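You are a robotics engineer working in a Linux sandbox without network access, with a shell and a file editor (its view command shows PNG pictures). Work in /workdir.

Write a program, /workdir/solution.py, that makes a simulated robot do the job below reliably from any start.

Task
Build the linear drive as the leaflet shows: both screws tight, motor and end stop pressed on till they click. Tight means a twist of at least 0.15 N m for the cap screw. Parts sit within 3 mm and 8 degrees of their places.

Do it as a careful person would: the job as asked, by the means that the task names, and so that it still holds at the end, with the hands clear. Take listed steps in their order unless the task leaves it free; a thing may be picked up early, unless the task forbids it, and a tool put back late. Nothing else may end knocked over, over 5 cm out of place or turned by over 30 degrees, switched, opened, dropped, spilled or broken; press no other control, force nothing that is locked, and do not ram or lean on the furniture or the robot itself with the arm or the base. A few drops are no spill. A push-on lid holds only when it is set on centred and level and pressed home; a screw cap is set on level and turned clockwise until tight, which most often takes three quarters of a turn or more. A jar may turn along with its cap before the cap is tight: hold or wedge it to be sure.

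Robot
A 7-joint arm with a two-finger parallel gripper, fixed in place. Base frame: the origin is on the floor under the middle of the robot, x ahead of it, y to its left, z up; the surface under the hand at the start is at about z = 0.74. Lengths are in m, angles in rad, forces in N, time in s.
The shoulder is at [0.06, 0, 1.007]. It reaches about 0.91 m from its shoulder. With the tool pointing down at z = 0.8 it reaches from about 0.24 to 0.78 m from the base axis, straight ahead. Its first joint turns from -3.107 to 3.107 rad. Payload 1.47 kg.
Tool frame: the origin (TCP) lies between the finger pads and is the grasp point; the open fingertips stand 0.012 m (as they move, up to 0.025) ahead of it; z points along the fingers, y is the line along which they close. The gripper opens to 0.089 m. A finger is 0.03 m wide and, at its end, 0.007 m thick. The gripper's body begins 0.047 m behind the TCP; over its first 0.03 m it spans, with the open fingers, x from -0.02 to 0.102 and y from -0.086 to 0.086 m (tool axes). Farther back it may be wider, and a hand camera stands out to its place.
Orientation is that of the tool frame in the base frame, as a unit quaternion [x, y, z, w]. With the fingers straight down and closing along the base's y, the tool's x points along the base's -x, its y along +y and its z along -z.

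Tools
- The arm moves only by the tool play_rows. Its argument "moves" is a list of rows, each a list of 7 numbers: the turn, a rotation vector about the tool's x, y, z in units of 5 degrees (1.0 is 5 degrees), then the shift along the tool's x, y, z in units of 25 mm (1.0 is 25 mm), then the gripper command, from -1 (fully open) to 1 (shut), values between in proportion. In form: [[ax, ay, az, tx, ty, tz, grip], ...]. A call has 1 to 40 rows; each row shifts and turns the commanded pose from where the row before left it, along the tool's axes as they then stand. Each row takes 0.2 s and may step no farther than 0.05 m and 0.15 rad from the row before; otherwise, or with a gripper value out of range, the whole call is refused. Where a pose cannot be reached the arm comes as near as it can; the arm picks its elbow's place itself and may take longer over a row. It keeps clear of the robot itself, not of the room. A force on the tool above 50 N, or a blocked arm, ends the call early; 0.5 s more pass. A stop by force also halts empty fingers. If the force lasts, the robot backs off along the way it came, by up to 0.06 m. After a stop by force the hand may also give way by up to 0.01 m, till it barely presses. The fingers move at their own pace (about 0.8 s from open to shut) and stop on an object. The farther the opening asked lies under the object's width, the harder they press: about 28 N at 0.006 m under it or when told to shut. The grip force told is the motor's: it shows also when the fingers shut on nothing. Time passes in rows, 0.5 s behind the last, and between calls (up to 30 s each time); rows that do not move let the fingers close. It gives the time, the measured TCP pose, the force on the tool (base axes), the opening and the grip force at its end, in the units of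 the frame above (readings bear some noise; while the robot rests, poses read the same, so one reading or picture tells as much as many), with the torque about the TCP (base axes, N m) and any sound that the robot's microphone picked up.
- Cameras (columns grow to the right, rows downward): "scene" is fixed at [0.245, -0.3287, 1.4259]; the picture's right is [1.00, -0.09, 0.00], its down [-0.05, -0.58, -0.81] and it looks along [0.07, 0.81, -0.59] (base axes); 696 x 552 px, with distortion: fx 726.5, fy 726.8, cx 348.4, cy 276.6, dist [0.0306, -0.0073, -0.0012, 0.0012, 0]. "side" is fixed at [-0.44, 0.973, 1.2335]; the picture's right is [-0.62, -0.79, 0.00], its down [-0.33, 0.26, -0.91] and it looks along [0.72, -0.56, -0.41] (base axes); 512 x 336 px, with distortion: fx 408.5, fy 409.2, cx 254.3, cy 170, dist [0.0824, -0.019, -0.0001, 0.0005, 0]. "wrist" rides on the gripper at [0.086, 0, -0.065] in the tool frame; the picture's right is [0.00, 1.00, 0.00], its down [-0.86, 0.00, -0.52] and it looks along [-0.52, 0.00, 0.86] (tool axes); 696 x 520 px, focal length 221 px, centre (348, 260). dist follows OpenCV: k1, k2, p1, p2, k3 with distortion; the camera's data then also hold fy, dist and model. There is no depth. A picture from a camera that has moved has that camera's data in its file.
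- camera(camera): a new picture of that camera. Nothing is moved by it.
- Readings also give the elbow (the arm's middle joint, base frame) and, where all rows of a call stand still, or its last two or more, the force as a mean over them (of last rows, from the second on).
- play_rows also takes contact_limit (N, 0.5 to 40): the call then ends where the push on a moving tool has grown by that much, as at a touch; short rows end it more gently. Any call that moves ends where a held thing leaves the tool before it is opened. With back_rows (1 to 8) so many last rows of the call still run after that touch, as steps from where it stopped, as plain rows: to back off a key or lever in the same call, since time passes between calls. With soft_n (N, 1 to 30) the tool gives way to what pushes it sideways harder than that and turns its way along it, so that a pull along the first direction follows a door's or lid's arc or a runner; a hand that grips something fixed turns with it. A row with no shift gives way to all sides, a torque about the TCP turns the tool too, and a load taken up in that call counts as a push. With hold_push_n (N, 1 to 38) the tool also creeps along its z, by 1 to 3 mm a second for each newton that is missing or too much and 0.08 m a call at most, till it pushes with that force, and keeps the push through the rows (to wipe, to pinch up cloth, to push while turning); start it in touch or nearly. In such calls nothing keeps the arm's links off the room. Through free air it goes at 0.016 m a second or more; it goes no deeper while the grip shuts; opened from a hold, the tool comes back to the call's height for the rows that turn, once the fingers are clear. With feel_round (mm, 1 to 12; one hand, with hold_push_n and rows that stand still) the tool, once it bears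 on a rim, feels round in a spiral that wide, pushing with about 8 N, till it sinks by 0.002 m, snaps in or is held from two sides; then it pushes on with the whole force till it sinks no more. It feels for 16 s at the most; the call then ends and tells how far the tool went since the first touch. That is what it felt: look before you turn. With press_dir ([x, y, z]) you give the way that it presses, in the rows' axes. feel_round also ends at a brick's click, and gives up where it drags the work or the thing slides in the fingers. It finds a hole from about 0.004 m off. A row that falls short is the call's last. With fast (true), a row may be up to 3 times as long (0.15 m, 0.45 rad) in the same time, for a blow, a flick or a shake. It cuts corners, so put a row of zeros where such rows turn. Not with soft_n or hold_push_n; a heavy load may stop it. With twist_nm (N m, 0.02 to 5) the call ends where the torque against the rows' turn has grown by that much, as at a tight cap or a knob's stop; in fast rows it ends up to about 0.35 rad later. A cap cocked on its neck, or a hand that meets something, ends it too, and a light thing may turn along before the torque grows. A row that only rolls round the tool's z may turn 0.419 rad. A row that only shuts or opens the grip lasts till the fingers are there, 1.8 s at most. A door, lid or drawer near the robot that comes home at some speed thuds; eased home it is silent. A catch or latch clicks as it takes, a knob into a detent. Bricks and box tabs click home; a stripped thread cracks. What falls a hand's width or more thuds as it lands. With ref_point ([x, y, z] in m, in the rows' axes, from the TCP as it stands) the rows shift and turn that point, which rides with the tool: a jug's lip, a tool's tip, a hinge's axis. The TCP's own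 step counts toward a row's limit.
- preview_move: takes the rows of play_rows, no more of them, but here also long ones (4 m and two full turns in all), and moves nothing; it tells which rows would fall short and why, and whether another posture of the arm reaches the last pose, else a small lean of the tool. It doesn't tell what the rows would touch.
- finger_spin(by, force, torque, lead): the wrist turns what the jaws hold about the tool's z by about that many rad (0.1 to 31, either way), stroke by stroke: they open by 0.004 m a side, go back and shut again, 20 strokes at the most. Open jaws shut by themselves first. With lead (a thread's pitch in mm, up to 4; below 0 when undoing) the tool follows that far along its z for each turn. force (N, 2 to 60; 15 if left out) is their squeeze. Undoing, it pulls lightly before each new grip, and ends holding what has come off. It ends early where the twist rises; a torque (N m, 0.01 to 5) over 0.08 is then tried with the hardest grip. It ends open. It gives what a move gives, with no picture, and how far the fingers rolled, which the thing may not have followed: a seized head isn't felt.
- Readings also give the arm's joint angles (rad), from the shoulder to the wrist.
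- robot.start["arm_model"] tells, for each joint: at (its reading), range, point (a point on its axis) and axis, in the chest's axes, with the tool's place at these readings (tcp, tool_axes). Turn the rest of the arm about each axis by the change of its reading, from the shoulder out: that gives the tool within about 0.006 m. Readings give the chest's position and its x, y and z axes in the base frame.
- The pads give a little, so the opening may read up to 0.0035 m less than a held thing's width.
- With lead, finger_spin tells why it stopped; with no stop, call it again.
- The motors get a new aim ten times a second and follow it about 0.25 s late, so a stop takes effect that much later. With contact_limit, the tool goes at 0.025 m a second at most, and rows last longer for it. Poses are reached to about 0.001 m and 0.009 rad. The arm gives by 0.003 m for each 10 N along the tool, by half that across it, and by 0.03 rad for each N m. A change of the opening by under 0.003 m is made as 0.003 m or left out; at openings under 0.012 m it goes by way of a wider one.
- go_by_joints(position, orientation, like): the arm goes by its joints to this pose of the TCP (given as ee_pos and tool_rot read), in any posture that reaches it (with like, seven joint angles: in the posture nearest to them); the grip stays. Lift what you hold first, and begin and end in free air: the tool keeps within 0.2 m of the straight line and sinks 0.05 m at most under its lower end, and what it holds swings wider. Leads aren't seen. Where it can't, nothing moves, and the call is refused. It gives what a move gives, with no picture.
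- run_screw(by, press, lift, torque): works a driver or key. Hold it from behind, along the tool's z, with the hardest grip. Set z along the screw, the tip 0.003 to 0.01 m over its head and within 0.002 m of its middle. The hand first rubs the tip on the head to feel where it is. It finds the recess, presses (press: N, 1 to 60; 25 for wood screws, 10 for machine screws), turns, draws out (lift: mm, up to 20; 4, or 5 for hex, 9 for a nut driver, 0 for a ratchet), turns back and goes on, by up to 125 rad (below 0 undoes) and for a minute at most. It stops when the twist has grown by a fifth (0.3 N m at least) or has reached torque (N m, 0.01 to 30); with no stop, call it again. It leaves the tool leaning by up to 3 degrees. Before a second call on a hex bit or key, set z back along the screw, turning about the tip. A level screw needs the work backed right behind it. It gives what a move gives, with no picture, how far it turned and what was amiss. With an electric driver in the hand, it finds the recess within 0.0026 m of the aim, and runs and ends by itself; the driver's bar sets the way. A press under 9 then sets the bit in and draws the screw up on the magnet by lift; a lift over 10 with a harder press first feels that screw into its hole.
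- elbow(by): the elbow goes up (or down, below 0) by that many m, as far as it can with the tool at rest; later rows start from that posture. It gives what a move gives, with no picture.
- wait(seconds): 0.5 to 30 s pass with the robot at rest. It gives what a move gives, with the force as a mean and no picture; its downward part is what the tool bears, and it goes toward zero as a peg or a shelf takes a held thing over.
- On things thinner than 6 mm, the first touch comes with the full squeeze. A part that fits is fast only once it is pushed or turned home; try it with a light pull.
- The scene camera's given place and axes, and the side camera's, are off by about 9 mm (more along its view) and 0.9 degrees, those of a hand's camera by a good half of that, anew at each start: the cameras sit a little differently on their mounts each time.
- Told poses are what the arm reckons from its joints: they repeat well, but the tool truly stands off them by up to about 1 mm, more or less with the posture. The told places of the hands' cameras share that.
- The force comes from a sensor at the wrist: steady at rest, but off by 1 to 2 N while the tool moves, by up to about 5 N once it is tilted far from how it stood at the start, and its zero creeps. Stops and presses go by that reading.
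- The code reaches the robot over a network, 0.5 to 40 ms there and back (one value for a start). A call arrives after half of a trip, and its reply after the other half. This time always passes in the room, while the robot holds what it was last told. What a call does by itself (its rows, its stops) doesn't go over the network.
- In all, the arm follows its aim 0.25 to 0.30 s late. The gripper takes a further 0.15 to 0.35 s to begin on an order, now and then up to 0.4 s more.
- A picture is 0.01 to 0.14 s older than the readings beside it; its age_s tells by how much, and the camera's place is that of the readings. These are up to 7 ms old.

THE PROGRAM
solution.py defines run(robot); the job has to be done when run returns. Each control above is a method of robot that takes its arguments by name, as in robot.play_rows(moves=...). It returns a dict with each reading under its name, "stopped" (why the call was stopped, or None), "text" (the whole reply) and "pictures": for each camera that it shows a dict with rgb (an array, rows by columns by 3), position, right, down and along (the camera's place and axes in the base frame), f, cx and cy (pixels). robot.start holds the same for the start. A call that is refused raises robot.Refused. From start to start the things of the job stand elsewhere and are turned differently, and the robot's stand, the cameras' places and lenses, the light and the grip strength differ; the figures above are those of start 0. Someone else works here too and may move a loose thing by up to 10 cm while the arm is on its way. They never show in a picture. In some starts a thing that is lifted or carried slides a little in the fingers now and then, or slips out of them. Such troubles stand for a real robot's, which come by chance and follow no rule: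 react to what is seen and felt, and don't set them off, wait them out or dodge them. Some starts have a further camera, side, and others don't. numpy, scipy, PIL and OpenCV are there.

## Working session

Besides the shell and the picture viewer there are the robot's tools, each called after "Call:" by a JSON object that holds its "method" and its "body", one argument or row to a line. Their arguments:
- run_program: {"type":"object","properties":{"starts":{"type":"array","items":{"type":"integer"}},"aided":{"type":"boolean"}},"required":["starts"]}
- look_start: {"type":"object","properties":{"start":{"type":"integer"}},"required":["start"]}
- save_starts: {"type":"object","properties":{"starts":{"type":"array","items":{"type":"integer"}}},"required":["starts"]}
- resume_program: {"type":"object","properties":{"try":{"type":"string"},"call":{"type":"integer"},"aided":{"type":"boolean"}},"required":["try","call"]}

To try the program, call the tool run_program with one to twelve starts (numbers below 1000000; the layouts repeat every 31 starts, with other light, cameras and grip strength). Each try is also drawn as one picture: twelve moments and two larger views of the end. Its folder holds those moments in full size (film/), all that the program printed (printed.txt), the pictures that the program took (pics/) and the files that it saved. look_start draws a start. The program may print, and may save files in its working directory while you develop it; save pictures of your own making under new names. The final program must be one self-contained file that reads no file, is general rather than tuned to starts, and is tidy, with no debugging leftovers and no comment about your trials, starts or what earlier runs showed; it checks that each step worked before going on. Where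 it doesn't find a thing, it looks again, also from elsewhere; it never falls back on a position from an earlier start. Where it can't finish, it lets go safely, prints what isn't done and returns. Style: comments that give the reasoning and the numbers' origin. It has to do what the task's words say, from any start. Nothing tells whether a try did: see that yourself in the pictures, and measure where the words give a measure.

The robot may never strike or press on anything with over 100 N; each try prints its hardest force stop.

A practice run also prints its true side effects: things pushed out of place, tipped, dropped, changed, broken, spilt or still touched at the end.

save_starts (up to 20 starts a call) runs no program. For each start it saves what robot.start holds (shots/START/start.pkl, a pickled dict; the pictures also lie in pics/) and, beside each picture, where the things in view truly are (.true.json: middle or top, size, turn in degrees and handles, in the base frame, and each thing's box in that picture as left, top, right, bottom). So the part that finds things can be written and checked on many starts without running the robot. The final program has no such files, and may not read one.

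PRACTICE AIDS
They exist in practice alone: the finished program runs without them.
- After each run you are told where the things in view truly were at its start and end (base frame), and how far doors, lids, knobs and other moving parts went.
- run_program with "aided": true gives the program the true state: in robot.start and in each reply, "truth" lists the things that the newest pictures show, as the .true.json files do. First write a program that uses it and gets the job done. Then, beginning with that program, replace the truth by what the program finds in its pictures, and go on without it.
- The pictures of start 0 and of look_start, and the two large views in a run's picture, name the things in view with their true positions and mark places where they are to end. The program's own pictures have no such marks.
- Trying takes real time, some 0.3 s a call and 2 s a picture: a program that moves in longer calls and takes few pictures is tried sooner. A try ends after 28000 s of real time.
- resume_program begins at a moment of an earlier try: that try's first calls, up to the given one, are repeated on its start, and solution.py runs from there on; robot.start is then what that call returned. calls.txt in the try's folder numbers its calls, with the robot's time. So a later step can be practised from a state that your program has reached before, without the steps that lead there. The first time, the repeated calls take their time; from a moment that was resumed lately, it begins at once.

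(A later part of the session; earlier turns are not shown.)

```bash
cd /workdir; cat src/a_base.py src/b_arm.py src/c_shapes.py
```

```text
import collections
import contextlib
import functools
import itertools

import cv2
import numpy as np
from scipy.optimize import least_squares
from scipy.spatial import ConvexHull
from scipy.spatial.transform import Rotation

MM = 1e-3
DEG = np.pi / 180
TABLE = 0.74                        # height of the bench top, from the task
UP = np.array([0.0, 0.0, 1.0])
inv, norm = np.linalg.inv, np.linalg.norm


class Trouble(Exception):
    """A step went wrong in a way that a fresh look and another try may mend."""


class Stuck(Exception):
    """The job can't be finished."""


# ---------------------------------------------------------------- poses (4 x 4 matrices, also in stacks)

def wrap(angle, period=2 * np.pi):
    return (angle + period / 2) % period - period / 2


def heading(angle):
    return np.stack([np.cos(angle), np.sin(angle), np.zeros_like(angle, dtype=float)], -1)


def pose(place=(0, 0, 0), turn=(0, 0, 0)):
    """The pose with this origin and this rotation vector."""
    place, turn = np.broadcast_arrays(np.asarray(place, float), np.asarray(turn, float))
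    out = np.zeros(place.shape[:-1] + (4, 4))
    out[..., :3, :3] = Rotation.from_rotvec(turn.reshape(-1, 3).copy()).as_matrix().reshape(out[..., :3, :3].shape)
    out[..., :3, 3] = place
    out[..., 3, 3] = 1
    return out


def upright(place, yaw=0.0):
    return pose(place, np.multiply.outer(yaw, UP))


def tool_pose(place, yaw, lean=0.0):
    """Fingers down with the camera side toward yaw; a lean over 0 lifts the camera side."""
    return upright(place, yaw) @ np.diag([1.0, -1, -1, 1]) @ pose(turn=np.multiply.outer(lean, [0, 1, 0]))


def shifted(frame, by):
    return pose(by) @ frame


def apply(frame, points):
    return np.asarray(points, float) @ np.swapaxes(frame[..., :3, :3], -1, -2) + (
        frame[..., None, :3, 3] if frame.ndim > 2 else frame[:3, 3])


def yaw_of(frame):
    return np.arctan2(frame[..., 1, 0], frame[..., 0, 0])


def tilt_of(frame):
    return np.arccos(np.clip(frame[..., 2, 2], -1, 1))


def turn_of(matrix):
    return Rotation.from_matrix(matrix[..., :3, :3]).as_rotvec()


def unit(vectors):
    return vectors / (norm(vectors, axis=-1, keepdims=True) + 1e-12)


# ---------------------------------------------------------------- the arm

OPEN = 0.0887                       # widest opening, as the gripper reads it


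def fingertip(opening):
    """How far the tips stand ahead of the TCP: the fingers swing on 55 mm links (12 mm open, 25 mm at most)."""
    return np.sqrt(0.055 ** 2 - (opening / 2 - 0.0089) ** 2) - 0.030


class Arm:
    """The arm's readings, its kinematics, and moves to poses in the base frame."""

    def __init__(self, robot):
        self.robot = robot
        model = robot.start["arm_model"]
        chest = np.array(robot.start["chest position"])
        self.zero, self.limits = np.array(model["at"]), np.array(model["range"])
        self.pivots = np.array(model["point"]) + chest
        self.axes = np.array(model["axis"]) / norm(model["axis"], axis=1)[:, None]
        self.home = pose(chest + model["tcp"], turn_of(np.array(model["tool_axes"]).T))
        self.opening = OPEN
        self.laden = 0.0                            # the width of what the fingers hold
        self.heard = ""
        self.note(robot.start)

    def note(self, reply):
        self.reply = reply
        self.pose = pose(reply["ee_pos"], Rotation.from_quat(reply["tool_rot"]).as_rotvec())
        self.joints = np.array(reply["joint angles"])
        self.force = np.array(reply.get("mean force", reply["ft_force"]))
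        self.width = reply["gripper_width"]
        self.heard += str(reply.get("heard") or "") + " "
        if self.laden and (self.width < self.laden - 4 * MM or "left the tool" in (reply["stopped"] or "")):
            self.laden = 0.0
            raise Trouble("a part has slipped out of the fingers")
        return reply["stopped"]

    def bearing(self, place):
        """The direction from the shoulder to a place."""
        away = place - self.pivots[0]
        return np.arctan2(away[..., 1], away[..., 0])

    def chain(self, joints):
        """Tool poses, joint places and joint axes for a stack of joint angles."""
        frame = np.tile(np.eye(4), (len(joints), 1, 1))
        pivots, axes = [], []
        for pivot, axis, angle in zip(self.pivots, self.axes, (joints - self.zero).T):
            pivots.append(frame[:, :3, :3] @ pivot + frame[:, :3, 3])
            axes.append(frame[:, :3, :3] @ axis)
            frame = frame @ pose(pivot, np.outer(angle, axis)) @ pose(-pivot)
        return frame @ self.home, np.stack(pivots, 1), np.stack(axes, 1)

    def solve(self, targets, seed=None):
        """Joint angles for a stack of tool poses, and what each posture costs (infinite: out of reach).

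        The spare joint keeps the elbow on top, and swings it only to keep the wrist's joints off their stops.
        """
        count = len(targets)
        if seed is None:                            # the wrist may be straight or rolled either way
            rolls = np.repeat([0.0, -1.5, 1.5], count)
            targets = np.tile(targets, (3, 1, 1))
            joints = np.tile([0, 0.3, 0, 1.7, 0, 0.8, 0], (3 * count, 1))
            joints[:, 0], joints[:, 4] = self.bearing(targets[:, :3, 3]), rolls
            joints[:, 6] = wrap(joints[:, 0] - yaw_of(targets) - rolls)
        else:
            joints = np.broadcast_to(seed, (count, 7)).copy()
        for _ in range(18):
            tool, pivots, axes = self.chain(joints)
            miss = np.c_[targets[:, :3, 3] - tool[:, :3, 3], turn_of(targets @ inv(tool)) * 0.3]
            jacobian = np.concatenate([np.cross(axes, tool[:, None, :3, 3] - pivots), axes * 0.3], 2)
            over = joints - np.clip(joints, self.limits[:, 0] + 0.5, self.limits[:, 1] - 0.5)
            pull = 9 * over + joints * [0, 0, 1, 0, 0.03, 0, 0]
            stiff = 9 * (over != 0) + np.array([0.3, 0.3, 1, 0.3, 0.3, 0.3, 0.3])
            gram = jacobian @ np.swapaxes(jacobian, 1, 2) + 1e-5 * stiff[..., None] * np.eye(7)
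            step = np.linalg.solve(gram, jacobian @ miss[..., None] - 1e-5 * pull[..., None])[..., 0]
            joints += step * np.minimum(1, 0.5 / abs(step).max(1, keepdims=True, initial=1e-9))
        # The arm is stretched straight at 0.4 rad of joint 4; nearer than 0.3 rad to that it follows badly.
        good = (norm(miss, axis=1) < MM) & (abs(over).max(1) < 0.35) & (joints[:, 3] > 0.7) & (abs(joints[:, 2]) < 1)
        good &= joints[:, 1] > -1.4                 # leaning back farther, it folds onto itself
        cost = np.where(good, (pull * joints).sum(1) / 3 + np.maximum(1.1 - joints[:, 3], 0), np.inf)
        best = np.argmin(cost.reshape(-1, count), 0) * count + np.arange(count)
        return joints[best], cost[best]

    def play(self, rows, **options):
        grip = float(np.clip(1 - 2 * self.opening / OPEN, -1, 1))
        return self.note(self.robot.play_rows(moves=[[*map(float, row), grip] for row in rows], **options))

    def line(self, target, step=0.03, **options):
        """Go straight to a pose in steps of that length and come to rest; tells why it stopped short, if it did."""
        change = inv(self.pose) @ target
        shift, turn = change[:3, 3], turn_of(change)
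        count = int(np.clip(np.ceil(max(norm(shift) / step, norm(turn) / 0.1)), 1, 39))
        rows = [np.r_[turn / count / (5 * DEG), pose(turn=-turn * i / count)[:3, :3] @ shift / count / 0.025]
                for i in range(count)]
        return self.play(rows + [np.zeros(6)], **options)

    def reach(self, target):
        """The same through free air, unless the tool is there already."""
        return self.line(target) if norm((target - self.pose)[:3, 3]) > 2 * MM else None

    def rise(self, by, step=0.03, **options):
        return self.line(shifted(self.pose, UP * by), step, **options)

    def home_in(self, target, point=(0, 0, 0), **options):
        """Go to a pose, and mend what is left at that point of the tool's frame: aims come in steps of 0.7 mm."""
        for _ in range(4):
            if norm((apply(target, point) - apply(self.pose, point)) * [1, 1, 0.5]) < 0.35 * MM:
                break
            if stopped := self.line(target, **options):
                return stopped

    def jump(self, joints):
        """Go by the joints, which also puts the elbow where solve wants it."""
        target = self.chain(joints[None])[0][0]
        quaternion = Rotation.from_matrix(target[:3, :3]).as_quat()
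        return self.note(self.robot.go_by_joints(position=target[:3, 3].tolist(), orientation=quaternion.tolist(),
                                                 like=joints.tolist()))

    def grip(self, opening):
        self.opening = min(max(opening, 0.0), OPEN)
        return self.play([np.zeros(6)] * 2)


# ---------------------------------------------------------------- shapes, in mm, measured on the parts

class Solid:
    """A prism between two heights; flat is the signed distance to its outline, blunt the radius of its rims.

    With no paint it is a hole.
    """

    def __init__(self, flat, low, high, paint, x=0, y=0, z=0, turn=(0, 0, 0), blunt=0):
        self.flat, self.low, self.high, self.paint, self.blunt = flat, low, high, paint, blunt
        self.frame, self.ends = pose((x, y, z), turn), (low, high)
        rays, reach = heading(np.linspace(0, 2 * np.pi, 1441))[:, :2], np.zeros(1441)
        for step in 256 * 0.5 ** np.arange(17):
            reach += step * (flat(*(rays.T * (reach + step))) < 0)
        self.outline = rays * reach[:, None]
        self.arc = np.r_[0, np.cumsum(norm(np.diff(self.outline, axis=0), axis=1))]

    def distance(self, points):
        x, y, z = ((points - self.frame[:3, 3]) @ self.frame[:3, :3]).T
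        side, end = self.flat(x, y) + self.blunt, np.maximum(self.ends[0] - z, z - self.ends[1]) + self.blunt
        return np.hypot(np.maximum(side, 0), np.maximum(end, 0)) + np.minimum(np.maximum(side, end), 0) - self.blunt

    def hull(self):
        corners = self.outline[np.argmax(self.outline @ heading(np.arange(16) * np.pi / 8)[:, :2].T, 0)]
        return apply(self.frame, np.c_[np.tile(corners, (2, 1)), np.repeat([self.low, self.high], 16)])

    def ring(self, height, gap):
        """Points round the outline at one height, about gap apart, and the outline's direction there."""
        count = max(int(self.arc[-1] / gap), 12)
        along = (np.arange(count) + 0.5) / count * self.arc[-1]
        ahead, behind = (apply(self.frame, np.c_[np.interp(s, self.arc, self.outline[:, 0]),
                                                 np.interp(s, self.arc, self.outline[:, 1]), np.full(count, height)])
                         for s in (along + 0.05, along - 0.05))
        return (ahead + behind) / 2, unit(ahead - behind)


def rod(radius, *rest, **place):
    return Solid(lambda x, y: np.hypot(x, y) - radius, *rest, **place)


def slab(half_x, half_y, *rest, corner=0.0, **place):
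    def flat(x, y):
        x, y = abs(x) - half_x + corner, abs(y) - half_y + corner
        return np.hypot(np.maximum(x, 0), np.maximum(y, 0)) + np.minimum(np.maximum(x, y), 0) - corner
    return Solid(flat, *rest, **place)


def half_rod(radius, *rest):
    return Solid(lambda x, y: np.maximum(np.hypot(x + 7, y) - radius, -x - 7), *rest, x=7)


def hexagon(half_width, *rest):
    return Solid(lambda x, y: np.hypot(x, y) * np.cos(wrap(np.arctan2(y, x), np.pi / 3)) - half_width, *rest)


def toothed(teeth, *rest):
    """A gear of module 2.5 with a tooth on its x axis: the tips stand a module above the pitch circle."""
    def flat(x, y):
        off = abs(wrap(np.arctan2(y, x) * teeth)) / np.pi
        return np.hypot(x, y) - 1.25 * teeth - np.clip((0.4 - off) * 10, -3.1, 2.3)
    return Solid(flat, *rest)


class Shape:
    """Solids added and cut in their order. It looks the same when turned by period about its z (0: by any angle)."""

    def __init__(self, *solids, period=0.0):
        self.solids, self.period = solids, period
        self.hulls, self.paints = zip(*[(solid.hull() * MM, solid.paint) for solid in solids if solid.paint])
        self.low, self.high = np.vstack(self.hulls).min(0), np.vstack(self.hulls).max(0)
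        self.middle, (_, self.width, self.size) = (self.low + self.high) / 2, np.sort(self.high - self.low)
        self.flip = pose(2 * self.middle[2] * UP, (np.pi, 0, 0))
        self.gap = np.sqrt(self.size / MM) / 3                  # some hundred edge points, whatever the size
        for hole in (solid for solid in solids if not solid.paint):     # its open ends go on, else they seem lidded
            beyond = [self.distance(hole.ring(z, 5)[0] * MM).min() for z in (hole.low - 0.5, hole.high + 0.5)]
            hole.ends = np.where(np.array(beyond) > 0, (-999, 999), (hole.low, hole.high))

    def distance(self, points):
        total = np.full(len(points), np.inf)
        for solid in self.solids:
            here = solid.distance(points / MM) * MM
            total = np.minimum(total, here) if solid.paint else np.maximum(total, -here)
        return total

    def paint(self, points):
        """The paint at each point; none outside."""
        names = np.full(len(points), "", object)
        for solid in self.solids:
            names[solid.distance(points / MM) < 0] = solid.paint or ""
        return names

    def rims(self):
        """Points on the edges and the edges' directions: of four spots round such a point, one lies in the part,
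        or two of different paint."""
        found = []
        for solid in self.solids:
            for height in (solid.low, solid.high):
                points, along = solid.ring(height, self.gap)
                axis = solid.frame[:3, 2]
                spots = np.sort([self.paint((points + i * axis + j * np.cross(along, axis)) * MM)
                                 for i in (-0.2, 0.2) for j in (-0.2, 0.2)], 0)
                keep = (spots[1] == "") & (spots[2] != spots[3])
                found.append((points[keep] * MM, along[keep]))
        return tuple(map(np.vstack, zip(*found)))

    def edges(self, eye):
        """The rims, and the lines where a wall turns away from an eye at this place."""
        found = [self.rims]
        for solid in self.solids:
            axis = solid.frame[:3, 2]
            for height, end in ((solid.low, -axis), (solid.high, axis)) if solid.blunt else ():
                points, along = solid.ring(height, self.gap / 2)
                side, out = np.cross(along, axis), unit(np.cross(along, eye / MM - points))
                keep = (out @ end) * (out * side).sum(1) > 0    # a rounded rim shows only where it is the outline
                points += solid.blunt * (out * np.sign(out @ end)[:, None] - end - side)
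                found.append((points[keep] * MM, along[keep]))
            if solid.paint and solid.high - solid.low > 3 * self.gap:
                foot, along = solid.ring(solid.low, 0.3)
                facing = (np.cross(along, axis) * (eye / MM - foot)).sum(1) > 0
                rise = np.arange(self.gap, solid.high - solid.low - self.gap / 2, self.gap)
                points = (foot[facing != np.roll(facing, 1), None] + rise[:, None] * axis).reshape(-1, 3) * MM
                points = points[abs(self.distance(points)) < 0.05 * MM]
                found.append((points, np.tile(axis, (len(points), 1))))
        return tuple(map(np.vstack, zip(*found)))

    @functools.cache
    def skin(self, gap, out=0.0):
        """Points about gap apart on the surface, or that far out from it."""
        spans = [np.arange(a - out - gap / 3, b + out + gap, gap) for a, b in zip(self.low, self.high)]
        points = np.stack(np.meshgrid(*spans), -1).reshape(-1, 3)
        points = points[abs(self.distance(points) - out) < 0.6 * gap]
        for _ in range(3):
            here = self.distance(points)
            slope = np.stack([self.distance(points + 1e-5 * axis) - here for axis in np.eye(3)], 1)
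            points = points - unit(slope) * (here - out)[:, None]
        return points[abs(self.distance(points) - out) < 0.1 * MM]


def bearing(radius, height, seal_out, seal_in, bore, seal):
    return Shape(rod(radius, 0, height, "steel"), rod(seal_out, 0, height, seal), rod(seal_in, 0, height, "steel"),
                 rod(bore, 0, height, None))


ALONG_X, ALONG_Y = (0, np.pi / 2, 0), (np.pi / 2, 0, 0)
SPINDLE_AXIS, PINION_AXIS = -20.0, 32.5             # on the housing's x; the gears' pitch radii add up to 52.5
SCREW_HOLES, DOWELS = [(57.3, 36.9), (-57.3, -36.9)], [(-57.3, 36.9), (57.3, -36.9)]
NEST = slab(97.5, 61.5, 0, 5, "dark"), slab(77.6, 58, 5, 17.5, "dark"), slab(69, 49, 5, 17.5, None)
HOUSING = (slab(68, 48, 5, 46.5, "light", corner=8), rod(41.1, 16, 46.5, None, SPINDLE_AXIS),
           rod(28.05, 16, 46.5, None, 32.7), *[rod(4.1, 25, 46.5, None, *at) for at in SCREW_HOLES],
           rod(18, 11, 16, None, SPINDLE_AXIS), rod(9, 16, 22, "light", PINION_AXIS),
           rod(4, 22, 32, "steel", PINION_AXIS), *[rod(3, 46.5, 54.8, "steel", *at) for at in DOWELS])
SHAPES = {
    "nest": Shape(*NEST, period=np.pi),
    "housing": Shape(*HOUSING, period=2 * np.pi),
    "housing in its nest": Shape(*NEST, *HOUSING, period=2 * np.pi),
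    "leaflet": Shape(slab(210, 1, 0, 306, "print", turn=(-np.pi / 6, 0, 0)), period=2 * np.pi),
    "robot": Shape(rod(85, 0, 350, "light")),
    "spindle stand": Shape(slab(62.8, 27.8, 0, 5, "dark", 35), rod(17, 5, 47, "dark"), rod(16.5, 5, 23, "dark", 70),
                           rod(11, 5, 47, None), rod(5, 5, 23, None, 70), period=2 * np.pi),
    "key stand": Shape(slab(55.8, 46.8, 0, 4, "blue", 0, -24.8), slab(17.4, 17.4, 4, 43.7, "blue", corner=4),
                       slab(53, 18, 4, 20, "blue", 0, -51, corner=4), rod(5, 4, 43.7, None),
                       *[rod(4.5, 4, 20, None, x, -51) for x in (-17.5, 17.5)], period=2 * np.pi),
    "black bearing": bearing(17.5, 11, 14.65, 10.4, 7.5, "dark"),
    "orange bearing": bearing(21, 12, 18, 13.2, 10, "orange"),
    "gear": Shape(toothed(28, 0, 12, "light"), rod(16.9, 12, 23, "light"), period=np.pi / 14),
    "gear hub": Shape(rod(16.9, 0, 23, "light"), hexagon(8.8, 0, 23, None), period=np.pi / 3),
    "pinion": Shape(toothed(14, 0, 12, "brass"), rod(9.8, 12, 24, "brass"), rod(4.1, 0, 24, None), period=np.pi / 7),
    "spindle": Shape(rod(8, 0, 166.5, "steel"), rod(10, 33, 61, "steel"), rod(6, 166.5, 178.7, "steel"),
                     rod(4.7, 178.7, 180, "steel")),
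    "cover": Shape(slab(68, 48, 0, 5, "blue", corner=8), rod(25.7, 5, 15.3, "blue", SPINDLE_AXIS),
                   rod(22.3, 5, 11.4, "blue", PINION_AXIS), rod(21.3, 9, 15.3, None, SPINDLE_AXIS),
                   rod(13, 0, 9, None, SPINDLE_AXIS), rod(19.2, 5, 11.4, None, PINION_AXIS),
                   rod(4.8, 0, 5, None, PINION_AXIS), *[rod(4.2, 0, 5, None, *at) for at in SCREW_HOLES],
                   *[rod(3.1, 0, 5, None, *at) for at in DOWELS], period=2 * np.pi),
    "screw": Shape(rod(4, 0, 13, "dark"), rod(6.5, 13, 21, "dark"), rod(3.3, 17, 21, None)),
    "key": Shape(slab(11, 9, -38, 38, "orange", z=97, turn=ALONG_X, corner=7, blunt=7), rod(3.2, 0, 87, "dark"),
                 period=np.pi),
    "ring": Shape(rod(23, 0, 10, "red"), rod(10.5, 0, 10, None)),
    "half nut": Shape(half_rod(14.9, 0, 24, "brass"), half_rod(13.3, 24, 26, "brass"), rod(8.8, 0, 26, None),
                      period=2 * np.pi),
    "carriage": Shape(rod(20, 0, 33.3, "green"), rod(15.4, 0, 26, None), rod(8.8, 26, 33.3, None),
                      *[rod(4, *span, "steel", z=17, turn=ALONG_Y) for span in ((-27.5, -20), (20, 27.5))],
                      period=np.pi),
    "motor": Shape(rod(18.6, 15.5, 71, "dark"), rod(16.6, 71, 73, "dark"), rod(4, 0, 15.5, "steel"),
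                   rod(6, 73, 76, "steel")),
    "end stop": Shape(rod(13, 0, 18, "yellow"), rod(4.8, 0, 13, None)),
}


@functools.cache
def hand_shape(opening):
    """The hand in the tool's frame at an opening in whole mm: body, camera, and each finger with its links."""
    half, tip = opening / 2, fingertip(opening * MM) / MM
    link = np.array([half + 12, tip - 42]), np.array([np.interp(opening, [0, 40, 89], [43, 58, 74]), -60])
    solids = [slab(24.5, 51, -90, -47, "light", 3.5, corner=12), slab(37.5, 51, -160, -85, "light", corner=30),
              slab(12, 16, -125, -88, "dark", -45),
              slab(12, 13, -24, 0, "dark", 85.5, 0, -77.7, turn=(0, -0.55, 0)),
              slab(8, 10, -56, 0, "dark", 80, 0, -95, turn=(0, 0.94, 0))]
    for side in (-1, 1):
        (y, z), (dy, dz) = link[0], link[1] - link[0]
        solids += [slab(15.5, 3.5, tip - 9, tip, "dark", 0, side * (half + 3.5)),
                   slab(15.5, 6.5, tip - 42, tip - 9, "dark", 0, side * (half + 6.5)),
                   slab(9, 11, -4, np.hypot(dy, dz) + 8, "dark", 0, side * y, z,
                        turn=(-side * np.arctan2(dy, dz), 0, 0))]
    return Shape(*solids)


class Thing:
    def __init__(self, name, where, shape=None):
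        self.name, self.pose, self.shape = name, where, shape or SHAPES[name]
        self.fixed = False                          # a fixture, or a part that is built in
        self.checked = False                        # it has been looked at from near by since it was last touched

    @property
    def middle(self):
        return apply(self.pose, self.shape.middle)

    @property
    def bottom(self):
        return apply(self.pose, np.vstack(self.shape.hulls))[:, 2].min()

    @property
    def upright(self):
        return self.pose[2, 2] > 0.999


def distance(things, points, limit):
    """From each point to the nearest of the things, up to a limit; below 0 inside one."""
    total = np.full(len(points), limit)
    for thing in things:
        local = apply(inv(thing.pose), points)
        near = ((local > thing.shape.low - limit) & (local < thing.shape.high + limit)).all(1)
        if near.any():
            total[near] = np.minimum(total[near], thing.shape.distance(local[near]))
    return total
```

```bash
cd /workdir; cat src/d_vision.py
```

```text
# ---------------------------------------------------------------- pictures

# Colours as logarithms against the green bench, which takes out the light's colour and the exposure:
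# red over green, blue over green, brightness.
COLOURS = {"bench": (0, 0, 0), "shade": (0.02, 0.01, -0.3), "light": (0.17, 0.11, 0.2), "grey": (0.17, 0.13, -0.3),
           "dark": (0.17, 0.13, -0.85), "dark in green light": (0.02, 0.03, -0.85), "blue": (-0.45, 0.63, -0.55),
           "pale blue": (-0.15, 0.45, -0.45), "green": (-0.5, -0.22, -0.3), "red": (0.96, 0.07, -0.67),
           "orange": (0.7, -0.22, -0.2), "yellow": (0.36, -0.85, 0.12), "brass": (0.42, -0.48, -0.3),
           "dull brass": (0.17, -0.22, -0.55)}
HIDDEN, EXPLAINED = len(COLOURS), len(COLOURS) + 1              # labels of pixels that tell nothing
# How well each colour suits a paint, from 0 to 1: metal glints and mirrors the bench, and paint is darker in shade.
LOOKS = {"steel": {"light": 1, "grey": 1, "dark": 1, "dark in green light": 1, "shade": 0.25},
         "light": {"light": 1, "grey": 1}, "dark": {"dark": 1, "dark in green light": 1, "grey": 0.4, "shade": 0.25},
         "brass": {"brass": 1, "yellow": 1, "dull brass": 1, "light": 0.5, "grey": 0.4},
         "yellow": {"yellow": 1, "brass": 0.9, "dull brass": 0.6}, "orange": {"orange": 1, "red": 0.8},
         "red": {"red": 1, "orange": 0.6}, "blue": {"blue": 1, "pale blue": 1}, "green": {"green": 1},
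         "print": dict.fromkeys(list(COLOURS)[2:], 1)}


def looks(paint):
    return np.array([LOOKS[paint].get(colour, 0) for colour in COLOURS] + [0, 0])


def camera_pose(picture):
    return pose(picture["position"], turn_of(np.c_[picture["right"], picture["down"], picture["along"]]))


class Shot:
    """A picture with the pose of its camera (x right, y down, z along), which is carrier times mount."""

    def __init__(self, picture, carrier, mount, hand=()):
        self.carrier, self.mount, self.hand = carrier, mount, list(hand)
        self.focal, self.centre = picture["f"], np.array([picture["cx"], picture["cy"]])
        self.image = cv2.GaussianBlur(picture["rgb"].astype(np.float32), (0, 0), 0.6)
        self.bounds = np.array(self.image.shape[1::-1]) - 1

    @property
    def camera(self):
        return self.carrier @ self.mount

    def project(self, points, camera=None):
        local = apply(inv(self.camera if camera is None else camera), points)
        return local[..., :2] / np.maximum(local[..., 2:], 5 * MM) * self.focal + self.centre

    def mask(self, things, margin, paint=None):
        """The pixels that these things cover, or their parts of one paint, and so many pixels round them."""
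        covered = np.zeros(self.image.shape[:2], np.uint8)
        solids = [(apply(thing.pose, hull), its) for thing in things
                  for hull, its in zip(thing.shape.hulls, thing.shape.paints)]
        for points, its in sorted(solids, key=lambda solid: round(solid[0][:, 2].max(), 3)):    # high ones hide low
            points = points[apply(inv(self.camera), points)[:, 2] > 8 * MM]
            if len(points):
                corners = cv2.convexHull(np.int32(self.project(points).round()))
                cv2.fillConvexPoly(covered, corners, int(paint in (None, its)))
        return cv2.dilate(covered, np.ones((2 * margin + 1,) * 2)) > 0

    def labels(self):
        """For each pixel the number of the nearest of the COLOURS; HIDDEN on the hand and the picture's border."""
        red, green, blue = np.log(self.image + 8).transpose(2, 0, 1)
        colour = np.stack([red - green, blue - green, green], -1)
        greenness = -colour[..., 0] - colour[..., 1]
        bench = colour[(greenness > 0.2) & (greenness < 0.6)]
        colour = (colour - np.median(bench if len(bench) else colour.reshape(-1, 3), 0)) * [1, 1, 0.25]
        known = np.array(list(COLOURS.values())) * [1, 1, 0.25]
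        labels = np.argmax(colour @ known.T - (known ** 2).sum(1) / 2, -1).astype(np.uint8)
        labels[self.mask(self.hand, 4)] = labels[[0, -1]] = labels[:, [0, -1]] = HIDDEN
        return labels

    def unexplained(self, shape, things):
        """The labels, but EXPLAINED where a colour of this shape may just as well come from a known thing."""
        labels, own = self.labels.copy(), np.max([looks(paint) for paint in shape.paints], 0)
        for paint in {paint for thing in things for paint in thing.shape.paints}:
            shared = (own > 0.3) & (looks(paint) > 0.3)
            if shared.any():
                labels[self.mask(things, 8 if paint == "print" else 1, paint) & shared[self.labels]] = EXPLAINED
        return labels

    def look_up(self, points, image=None):
        """The labels where these points lie in the picture, or the values of another image there."""
        x, y = np.moveaxis(np.int32(np.clip(self.project(points) + 0.5, 0, self.bounds)), -1, 0)
        return (self.labels if image is None else image)[y, x]

    def sees(self, points, things):
        """Which of the points lie in the picture with nothing before them."""
        pixels = self.project(points)
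        seen = ((pixels > 6) & (pixels < self.bounds - 6)).all(1)
        steps = 0.003 * 1.12 ** np.arange(50)                    # shares of the way to the camera, fine at first
        sight = points[seen, None] + steps[:, None] * (self.camera[:3, 3] - points[seen, None])
        sight = sight.reshape(-1, 3)
        hidden = (distance(things, sight, MM) < -0.02 * MM) | (distance(self.hand, sight, 2 * MM) < MM)
        seen[seen] = ~hidden.reshape(-1, len(steps)).any(1)
        return seen

    def slopes(self, pixels, normals, offsets):
        """How sharply the colour changes across each edge point, at these offsets along its normal."""
        spots = pixels[:, None] + offsets[:, None] * normals[:, None]
        change = 0
        for along in (-0.8, 0.0, 0.8):
            for across in (-0.6, 0.6):
                where = np.float32(spots + (across * normals + along * normals[:, ::-1] * [1, -1])[:, None])
                change = change + np.sign(across) * cv2.remap(self.image, where, None, cv2.INTER_CUBIC)
        return norm(change, axis=2) / 3


class Edges:
    """The edge points of a thing that one shot shows, and where in the picture they are found."""

    def __init__(self, shot, thing, others):
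        self.shot = shot
        points, along = thing.shape.edges(apply(inv(thing.pose), shot.camera[:3, 3]))
        seen = shot.sees(apply(thing.pose, points), [thing, *others])
        self.points, self.along = points[seen], along[seen]
        self.normals = self.lay(thing.pose)[1]

    def lay(self, where):
        pixels = self.shot.project(apply(where, self.points))
        along = self.shot.project(apply(where, self.points + 0.1 * MM * self.along)) - pixels
        return pixels, unit(along)[:, ::-1] * [1, -1]

    def measure(self, where, reach):
        """Look for the sharpest change within reach pixels across each point; near ones are preferred."""
        pixels, self.normals = self.lay(where)
        offsets = np.arange(-reach, reach + 0.01, 0.25)
        slopes = self.shot.slopes(pixels, self.normals, offsets)
        tops = (slopes[:, 1:-1] >= slopes[:, :-2]) & (slopes[:, 1:-1] >= slopes[:, 2:])
        best = np.argmax(tops * slopes[:, 1:-1] * np.exp(-(offsets[1:-1] / reach) ** 2), 1)
        rows = np.arange(len(best))
        before, top, after = (slopes[rows, best + k] for k in range(3))
        self.offsets = offsets[best + 1] + 0.125 * (before - after) / np.minimum(before - 2 * top + after, -1e-3)
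        self.weights = tops[rows, best] * np.clip((top - 5) / 15, 0, 1)      # grain alone gives slopes up to 5
        self.found = pixels + np.clip(self.offsets, -reach, reach)[:, None] * self.normals

    def misses(self, where, mount=None):
        camera = None if mount is None else self.shot.carrier @ mount
        return ((self.shot.project(apply(where, self.points), camera) - self.found) * self.normals).sum(1) * self.weights

    def scores(self, places):
        """For a stack of poses, how much edge of the right direction lies under the points."""
        pixels = np.float32(self.shot.project(apply(places, self.points)))
        normals = np.float32(self.normals)
        ahead, behind = (cv2.remap(self.shot.image, pixels + k * normals, None, cv2.INTER_LINEAR) for k in (1, -1))
        return np.tanh(norm(ahead - behind, axis=2) / 40).sum(1)


class Likeness(Edges):
    """The edges of a held thing just where the hand's camera showed them, so that errors of the shape cancel."""

    def __init__(self, shot, thing, others):
        super().__init__(shot, thing, others)
        if len(self.points):
            self.measure(thing.pose, 2.5)
            back, clear = inv(thing.pose) @ shot.camera, self.weights > 0.1
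            depth = apply(inv(back), self.points)[:, 2:]
            self.points = apply(back, np.c_[(self.found - shot.centre) / shot.focal * depth, depth])[clear]
            self.normals = self.normals[clear]

    def follow(self, hold, shot):
        """The thing's pose in the hand now, if it has clearly slid or swung from hold by up to 1 cm; else hold.

        One picture hardly shows a move along the line of sight, so only what weight can do is allowed for.
        """
        if len(self.points) < 10:
            return hold
        self.shot, across = shot, shot.carrier[:3, 1]
        up = unit(UP - across * across[2])
        pivot = pose(apply(shot.carrier, (0, 0, 0.015)), turn_of(np.c_[up, np.cross(across, up), across]))
        lever = max(norm(apply(hold, self.points), axis=1).max(), 0.04)
        by = grid(np.arange(-40, 21) * MM / 4, [0], [0], [0], [0], np.arange(-20, 21) * MM / 2 / lever)
        poses = pivot @ pose(by[:, :3], by[:, 3:]) @ inv(pivot) @ shot.carrier @ hold
        far = abs(by[:, 0]) + abs(by[:, 5]) * lever
        scores = self.scores(poses) / len(self.points) - 6 * far - 4 * abs(by[:, 5]) * lever
        return inv(shot.carrier) @ poses[scores.argmax()] if scores.max() > scores[far < 0.6 * MM].max() + 0.05 else hold


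def grid(*spans):
    return np.stack(np.meshgrid(*spans, indexing="ij"), -1).reshape(-1, len(spans))


def fit(thing, shots, others=(), slide=0.0, turn=0.0, free=(1, 1, 0, 0, 0, 1), pivot=None):
    """Move a thing till its edges lie on the pictures' edges. Tells the share of them that do, and their number.

    free names the shifts and turns to adjust, in the frame pivot (else the base's axes at the thing's middle).
    First the thing is tried on a grid: up to slide along that frame's x and y, and up to turn about its z.
    """
    pivot = pose(thing.middle) if pivot is None else pivot
    free = np.array(free, bool)

    def moved(by):
        return pivot @ pose(by[..., :3], by[..., 3:]) @ inv(pivot) @ start

    def edges():
        return [e for e in (Edges(shot, thing, others) for shot in shots) if len(e.points) > 5]

    start = thing.pose
    seen = edges()
    if seen and slide:
        pixel = min(norm(e.shot.camera[:3, 3] - thing.middle) / e.shot.focal for e in seen)
        shifts = np.linspace(-slide, slide, 2 * int(np.ceil(slide / pixel / 1.2)) + 1)
        tries = []
        for angle in np.linspace(-turn, turn, 2 * int(np.ceil(turn * thing.shape.size / pixel / 3)) + 1):
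            places = moved(grid(shifts, shifts, [0], [0], [0], [angle]))
            score = sum(e.scores(places) for e in seen)
            tries.append((score.max(), places[score.argmax()]))
        thing.pose = start = max(tries, key=lambda pair: pair[0])[1]
        seen = edges()
    if not seen:
        return 0.0, 0

    def misses(values):
        by[free] = values * np.repeat([MM, 2 * MM / thing.shape.size], 3)[free]
        where = moved(by)
        return np.concatenate([e.misses(where) for e in seen] + [values / 10])

    by, values = np.zeros(6), np.zeros(free.sum())
    for reach in (2.5, 2, 1.5, 1.5):
        for e in seen:
            e.measure(thing.pose, reach)
        values = least_squares(misses, values, loss="cauchy", f_scale=reach / 4, max_nfev=8).x
        misses(values)
        thing.pose = moved(by)
    on_edge = np.concatenate([e.weights * (abs(e.offsets) < 0.8) for e in seen])
    return on_edge.mean(), len(on_edge)


def calibrate(housing, shots, others, slide):
    """Find the camera's true mount: the one with which all shots show the housing in the same place."""
    seen = []
    for shot in shots:
        alone = Thing("housing", housing.pose)
        share, count = fit(alone, [shot], others, slide, slide * 3, free=(1, 1, 1, 0, 0, 1))
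        if share > 0.45 and count > 120:
            seen.append(Edges(shot, alone, others))
            seen[-1].measure(alone.pose, 1.5)
    if len(seen) < 4:
        raise Trouble("too few pictures show the housing")
    start, mount = housing.pose, shots[0].mount

    def moved(x):
        return start @ pose([*x[:2] * MM, 0], UP * x[2] * MM), mount @ pose(x[3:6] * MM, x[6:] * MM)

    def misses(x):
        where, mounted = moved(x)
        return np.concatenate([e.misses(where, mounted) for e in seen] + [x / 10])

    values = np.zeros(9)
    for scale in (3, 0.5, 0.4, 0.4):
        values = least_squares(misses, values, loss="cauchy", f_scale=scale).x
        housing.pose, found = moved(values)
        for shot in shots:
            shot.mount = found
        for e in seen:
            e.measure(housing.pose, 1.5)
    return found


def seam(shot, centre):
    """How far the seam of the closed half nuts is turned from the x axis of their frame; 0 if it doesn't show."""
    angles = np.arange(-40, 40.1, 0.5) * DEG
    side = np.sign(apply(inv(centre), shot.camera[:3, 3])[0])
    wall = apply(centre, (14.9 * side * heading(angles)[:, None] + np.outer(np.arange(3, 22), UP)) * MM)
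    red = cv2.remap(shot.image[..., 0], np.float32(shot.project(wall)), None, cv2.INTER_LINEAR)
    line = abs(2 * red[5:-5] - red[:-10] - red[10:]).mean(1)    # a hairline, dark or bright, on a smooth wall
    return angles[5 + np.argmax(line)] if line.max() > 3 * np.median(line) else 0.0


# ---------------------------------------------------------------- finding things

SURE = 1.15                         # a score that chance matches don't reach
REVERSIBLE = ("black bearing", "orange bearing", "ring")


@functools.cache
def swatches(shape, sight):
    """Spots on a shape and beside it as seen from a direction, and what each label there says for or against it."""
    gap = np.clip(shape.width / 8, 1.5 * MM, 8 * MM)
    ray = np.linspace(-1, 1, 41)[:, None] * shape.size * unit(np.array(sight))

    def some(points, offsets, clear):
        points = points[np.random.default_rng(0).permutation(len(points))[:200]]
        room = shape.distance((points[:, None] + offsets).reshape(-1, 3)).reshape(len(points), -1).min(1)
        return points[room > clear][:40]

    on, beside = some(shape.skin(gap, -0.5 * MM), ray[22:], -MM), some(shape.skin(gap, 1.5 * gap), ray, gap)
    paints = np.array([looks(paint) for paint in shape.paint(on)])
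    votes = np.vstack([(paints - 0.5) / len(on), np.tile(0.5 - (paints > 0.5).any(0), (len(beside), 1)) / len(beside)])
    votes[:, HIDDEN:] = 0
    votes[len(on):, EXPLAINED] = 0.4 / len(beside)
    return np.vstack([on, beside]), votes


def period_of(thing):
    return thing.shape.period if abs(thing.pose[2, 2]) > 0.999 else 2 * np.pi


def stances(name, tilts=(0,)):
    """The ways a thing is turned when it is tipped by one of these angles."""
    found = []
    for tilt in tilts:
        thing = Thing(name, pose(turn=(tilt * DEG, 0, 0)))
        step = min(20 * DEG, 1.5 * thing.shape.width / thing.shape.size)
        found += [upright((0, 0, 0), yaw) @ thing.pose for yaw in np.arange(0, period_of(thing) + 1e-6, step)]
    return found


def tumbles(name):
    """All the ways a thing may be turned after a fall: its z points everywhere, and it is spun about that."""
    shape = SHAPES[name]
    step = 22.5 * DEG if shape.size < 0.1 else np.clip(shape.width / shape.size, 9 * DEG, 15 * DEG)
    spins = upright((0, 0, 0), np.arange(0, shape.period, 30 * DEG) if shape.period > 1 else [0])
    return [tool_pose((0, 0, 0), yaw, np.pi - tilt) @ spin for tilt in np.arange(0, np.pi + 0.01, step)
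            for yaw in np.linspace(0, 2 * np.pi, int(2 * np.pi * np.sin(tilt) / step) + 1, endpoint=False)
            for spin in spins]


def overlaps(thing, others):
    points = apply(thing.pose, thing.shape.skin(thing.shape.width / 5, -0.5 * MM))
    return (distance(others, points, MM) < -MM).mean() > 0.15 or any(
        other.name == thing.name and norm(other.middle - thing.middle) < 0.01 for other in others)


def settle(thing, shots, others, slide=4 * MM, spin=False):
    """Fit a roughly placed thing to the three nearest shots that show it. With spin, every yaw is tried."""
    shape, period = thing.shape, period_of(thing)
    shots = [s for s in shots if (s.look_up(apply(thing.pose, shape.hulls[0])) != HIDDEN).mean() > 0.4]
    shots = sorted(shots, key=lambda shot: norm(shot.camera[:3, 3] - thing.middle))[:3]
    tries = []
    for yaw in np.arange(0, period, np.pi if shape.size > 0.1 else np.pi / 6) if spin and period else (0,):
        trial = Thing(thing.name, upright(thing.middle, yaw) @ pose(-thing.middle) @ thing.pose)
        share, count = fit(trial, shots, others, slide, min(period / 2, 15 * DEG), free=(1, 1, 0, 0, 0, period > 0))
        tries.append((share * count / (count + 10), trial.pose))
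    share, thing.pose = max(tries, key=lambda pair: pair[0])
    return share


def bench_top(shots, centre):
    """The corners of the bench top: the hull of the widest patch of its plane that most shots show in its colour."""
    span = np.arange(-0.8, 0.8, 0.008)
    places = grid(span, span, [0]) + [*centre[:2], TABLE]
    labels = np.array([shot.look_up(places) for shot in shots])
    green = np.uint8((labels == 0).sum(0) > 0.6 * (labels != HIDDEN).sum(0)).reshape(len(span), -1)
    patches = cv2.connectedComponents(cv2.morphologyEx(green, cv2.MORPH_OPEN, np.ones((3, 3))))[1].ravel()
    return ConvexHull(places[patches == np.argmax(np.bincount(patches)[1:]) + 1, :2])


def inside(top, places):
    """How far places lie within the bench top's edge."""
    return -(places[..., :2] @ top.equations[:, :2].T + top.equations[:, 2]).max(-1)


class Search:
    """Looks for a thing within radius of a centre, in some shots, among the known things and on the bench top."""

    def __init__(self, name, shots, others, centre, radius, top=None):
        self.name, self.shape, self.shots, self.others = name, SHAPES[name], shots, others
        self.centre, self.radius, self.top = np.array(centre), radius, top
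        self.labels = [shot.unexplained(self.shape, others) for shot in shots]
        self.relief = np.full((900, 900), TABLE)                # what a thing may rest on, in cells of 2.5 mm
        for other in others:
            if other.shape.high[2] < 0.09:
                points = apply(other.pose, other.shape.skin(2 * MM, -0.3 * MM))
                np.maximum.at(self.relief, self.cells(points), points[:, 2] + 0.3 * MM)

    def cells(self, points):
        return tuple(np.moveaxis(np.int32(np.clip((points - self.centre)[..., :2] / (2.5 * MM) + 450, 0, 899)), -1, 0))

    def rested(self, turn, places):
        """The thing turned like this with its middle over each place, let down till it touches."""
        turn = turn @ pose(-self.shape.middle)
        points = apply(turn, self.shape.skin(self.shape.width / 4, -MM))
        height = (self.relief[self.cells(places[:, None] + points)] - points[:, 2]).max(1) + MM
        height = np.maximum(height, TABLE - apply(turn, np.vstack(self.shape.hulls))[:, 2].min())
        return shifted(turn, np.c_[places[:, :2], height])

    def colours(self, poses, weights=None):
        """How well the colours fit at a stack of like poses, up to 1: its paint on it, none of its paints round it."""
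        total, weight = 0, 0.1
        for i, (shot, labels) in enumerate(zip(self.shots, self.labels)):
            away = shot.camera[:3, 3] - apply(poses, self.shape.middle[None])[:, 0]
            sight = (unit(away.mean(0)) if self.radius < 0.1 else UP) @ poses[0, :3, :3]
            points, votes = swatches(self.shape, tuple(np.round(sight * 2.5) + 0.0))
            labels = shot.look_up(apply(poses, points), labels)
            share = (labels != HIDDEN).mean(1) ** 4 * 0.3 / norm(away, axis=1) * (1 if weights is None else weights[i])
            total, weight = total + votes[np.arange(len(points)), labels].sum(1) * share, weight + share
        return total / weight

    def places(self):
        """Places worth trying, and for each how much every shot's word counts: little if something stands before it.

        They are where the shots show much of the thing's paint that nothing else accounts for, but not only that.
        """
        shape, step = self.shape, np.clip(self.shape.width / 7, 2.5 * MM, 0.012)
        span = np.arange(-self.radius, self.radius, step)
        places = grid(span, span, [0])
        places = places[norm(places, axis=1) < self.radius] + self.centre
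        places = places[inside(self.top, places) > 0] if self.top else places
        places[:, 2] = self.relief[self.cells(places)] + min(shape.width / 2, shape.middle[2])
        if len(places) > 400:
            own, votes, voters = np.max([looks(paint) for paint in shape.paints], 0) > 0.5, 0, 0.1
            for shot, labels in zip(self.shots, self.labels):
                size = int(0.8 * shape.width * shot.focal / (shot.camera[2, 3] - TABLE)) + 1
                near, wide = (shot.look_up(places, cv2.blur(np.float32(own[labels]), (k, k))) for k in (size, 4 * size))
                seen = shot.look_up(places) != HIDDEN
                votes, voters = votes + seen * near * (1.2 - wide), voters + seen
            best = np.argsort(-votes / (voters + 0.5))[:1500]
            places = places[best[votes[best] > 0.3 * np.median(votes[best[:30]])]]
        return places, np.array([0.15 + 0.85 * shot.sees(places, self.others) for shot in self.shots])

    def guesses(self, turns, count, apart):
        """The likeliest poses by colour alone, the best first; their axes lie that far apart somewhere."""
        places, weights = self.places()
        found, chosen = [], []
        for turn in turns if len(places) else ():
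            poses = self.rested(turn, places)
            scores = self.colours(poses, weights)
            found += [(scores[i], poses[i]) for i in np.argsort(-scores)[:3000 // len(turns) + 1]]
        ends = np.array([[0, 0, self.shape.low[2]], [0, 0, self.shape.high[2]]])
        for score, where in sorted(found, key=lambda pair: -pair[0])[:2000]:
            if len(chosen) == count or score < max(0.1, 0.55 * chosen[0][0] if chosen else 0):
                break
            gaps = [norm(apply(where, ends) - apply(other.pose, ends[::way]), axis=1).max()
                    for _, other in chosen for way in (1, -1)]
            if min(gaps, default=1) > apart and not overlaps(Thing(self.name, where), self.others):
                chosen.append((score, Thing(self.name, where)))
        return chosen

    def roughly(self, turns=None):
        """Matches with the thing upright or in one of these stances, the best first; colours and edges score 1 each."""
        found, size = [], self.shape.size
        for colour, thing in self.guesses(turns or stances(self.name), 6, np.clip(size, 0.02, 0.05)):
            plate = 0.1 < size < 0.3 and thing.upright          # colours don't tell its two ends apart
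            share = settle(thing, self.shots, self.others, max(4 * MM, size / 12), plate)
            if not overlaps(thing, self.others):
                found.append((colour + share, thing))
        return sorted(found, key=lambda pair: -pair[0])

    def polish(self, thing):
        """Shake a guess, keep the shakes that fit colours and edges best, and so on; then lay it on the edges."""
        shape, dice, start = self.shape, np.random.default_rng(0), thing.pose @ pose(self.shape.middle)
        shift = np.clip(shape.width / 12, 1.5 * MM, 4 * MM) + (shape.high - shape.low - shape.width).clip(0) / 12
        mean, spread = np.zeros(6), np.diag(np.r_[shift, np.full(3, 7 * DEG)] ** 2)
        for _ in range(14 if shape.size > 0.1 else 6):
            edges = [e for e in (Edges(shot, thing, self.others) for shot in self.shots) if len(e.points) > 5]
            shakes = np.vstack([mean, dice.multivariate_normal(mean, spread, 300)])
            poses = start @ pose(shakes[:, :3], shakes[:, 3:]) @ pose(-shape.middle)
            scores = self.colours(poses) + sum(e.scores(poses) / len(e.points) for e in edges) / len(self.shots)
            sunk = np.maximum(TABLE - MM - apply(poses, np.vstack(shape.hulls))[..., 2].min(1), 0)
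            best = shakes[np.argsort(30 * sunk - scores)[:20]]
            mean, spread = best.mean(0), 0.25 * spread + 0.75 * (best - mean).T @ (best - mean) / 20
            thing.pose = start @ pose(mean[:3], mean[3:]) @ pose(-shape.middle)
        return fit(thing, self.shots, self.others, free=(1,) * 6)

    def judge(self, thing, share, count):
        """A fit's rank and its score. Of two like fits, the one that accounts for more edges ranks higher."""
        score = share + self.colours(thing.pose[None])[0]
        possible = thing.bottom > TABLE - 4 * MM and not overlaps(thing, self.others)
        return (score + 0.3 * np.log1p(share * count)) * possible, score * possible, thing

    def closely(self, hint):
        """The best match in near shots and its score, however the thing is turned; hint is a pose that it may have."""
        shape, found = self.shape, []
        for where in [hint] + [t.pose for _, t in self.guesses(tumbles(self.name), 8, shape.width / 4)]:
            for thing in Thing(self.name, where), Thing(self.name, where @ shape.flip):
                found.append(self.judge(thing, *self.polish(thing)))
        rank, score, thing = max(found, key=lambda match: match[0])
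        if self.name in REVERSIBLE and thing.pose[2, 2] < 0 or self.name == "spindle" and self.wrong_end(thing):
            thing.pose = thing.pose @ shape.flip
        if abs(thing.pose[2, 2]) > 0.96:                        # nearly level is level, unless it lies on something
            level = pose(thing.middle, np.cross(thing.pose[:3, 2], UP) * np.sign(thing.pose[2, 2]))
            level = Thing(self.name, level @ pose(-thing.middle) @ thing.pose)
            level = self.judge(level, *fit(level, self.shots, self.others, free=(1, 1, 1, 0, 0, shape.period > 0)))
            even = np.ptp(self.relief[self.cells(apply(thing.pose, shape.hulls[0]))]) < MM
            if level[0] > rank - (0.3 if even or abs(thing.pose[2, 2]) > 0.997 else 0.04):
                _, score, thing = level
        ground = self.rested(pose(turn=turn_of(thing.pose)), thing.middle[None])[0]
        if abs(ground[2, 3] - thing.pose[2, 3]) < 2.5 * MM:
            thing.pose = ground
        return score, thing

    def wrong_end(self, spindle):
        """The spindle's ends have much the same outline, but only the upper one shows the thread's stripes."""
        axis = apply(spindle.pose, np.outer(np.r_[15:58, 122:165] * MM, UP))
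        stripes = sum(abs(np.diff(shot.look_up(axis, shot.image)[:, 1].reshape(2, -1))).clip(0, 30).sum(1)
                      for shot in self.shots if (shot.look_up(axis) != HIDDEN).all())
        return np.any(stripes) and stripes[0] > 1.3 * stripes[1]
```

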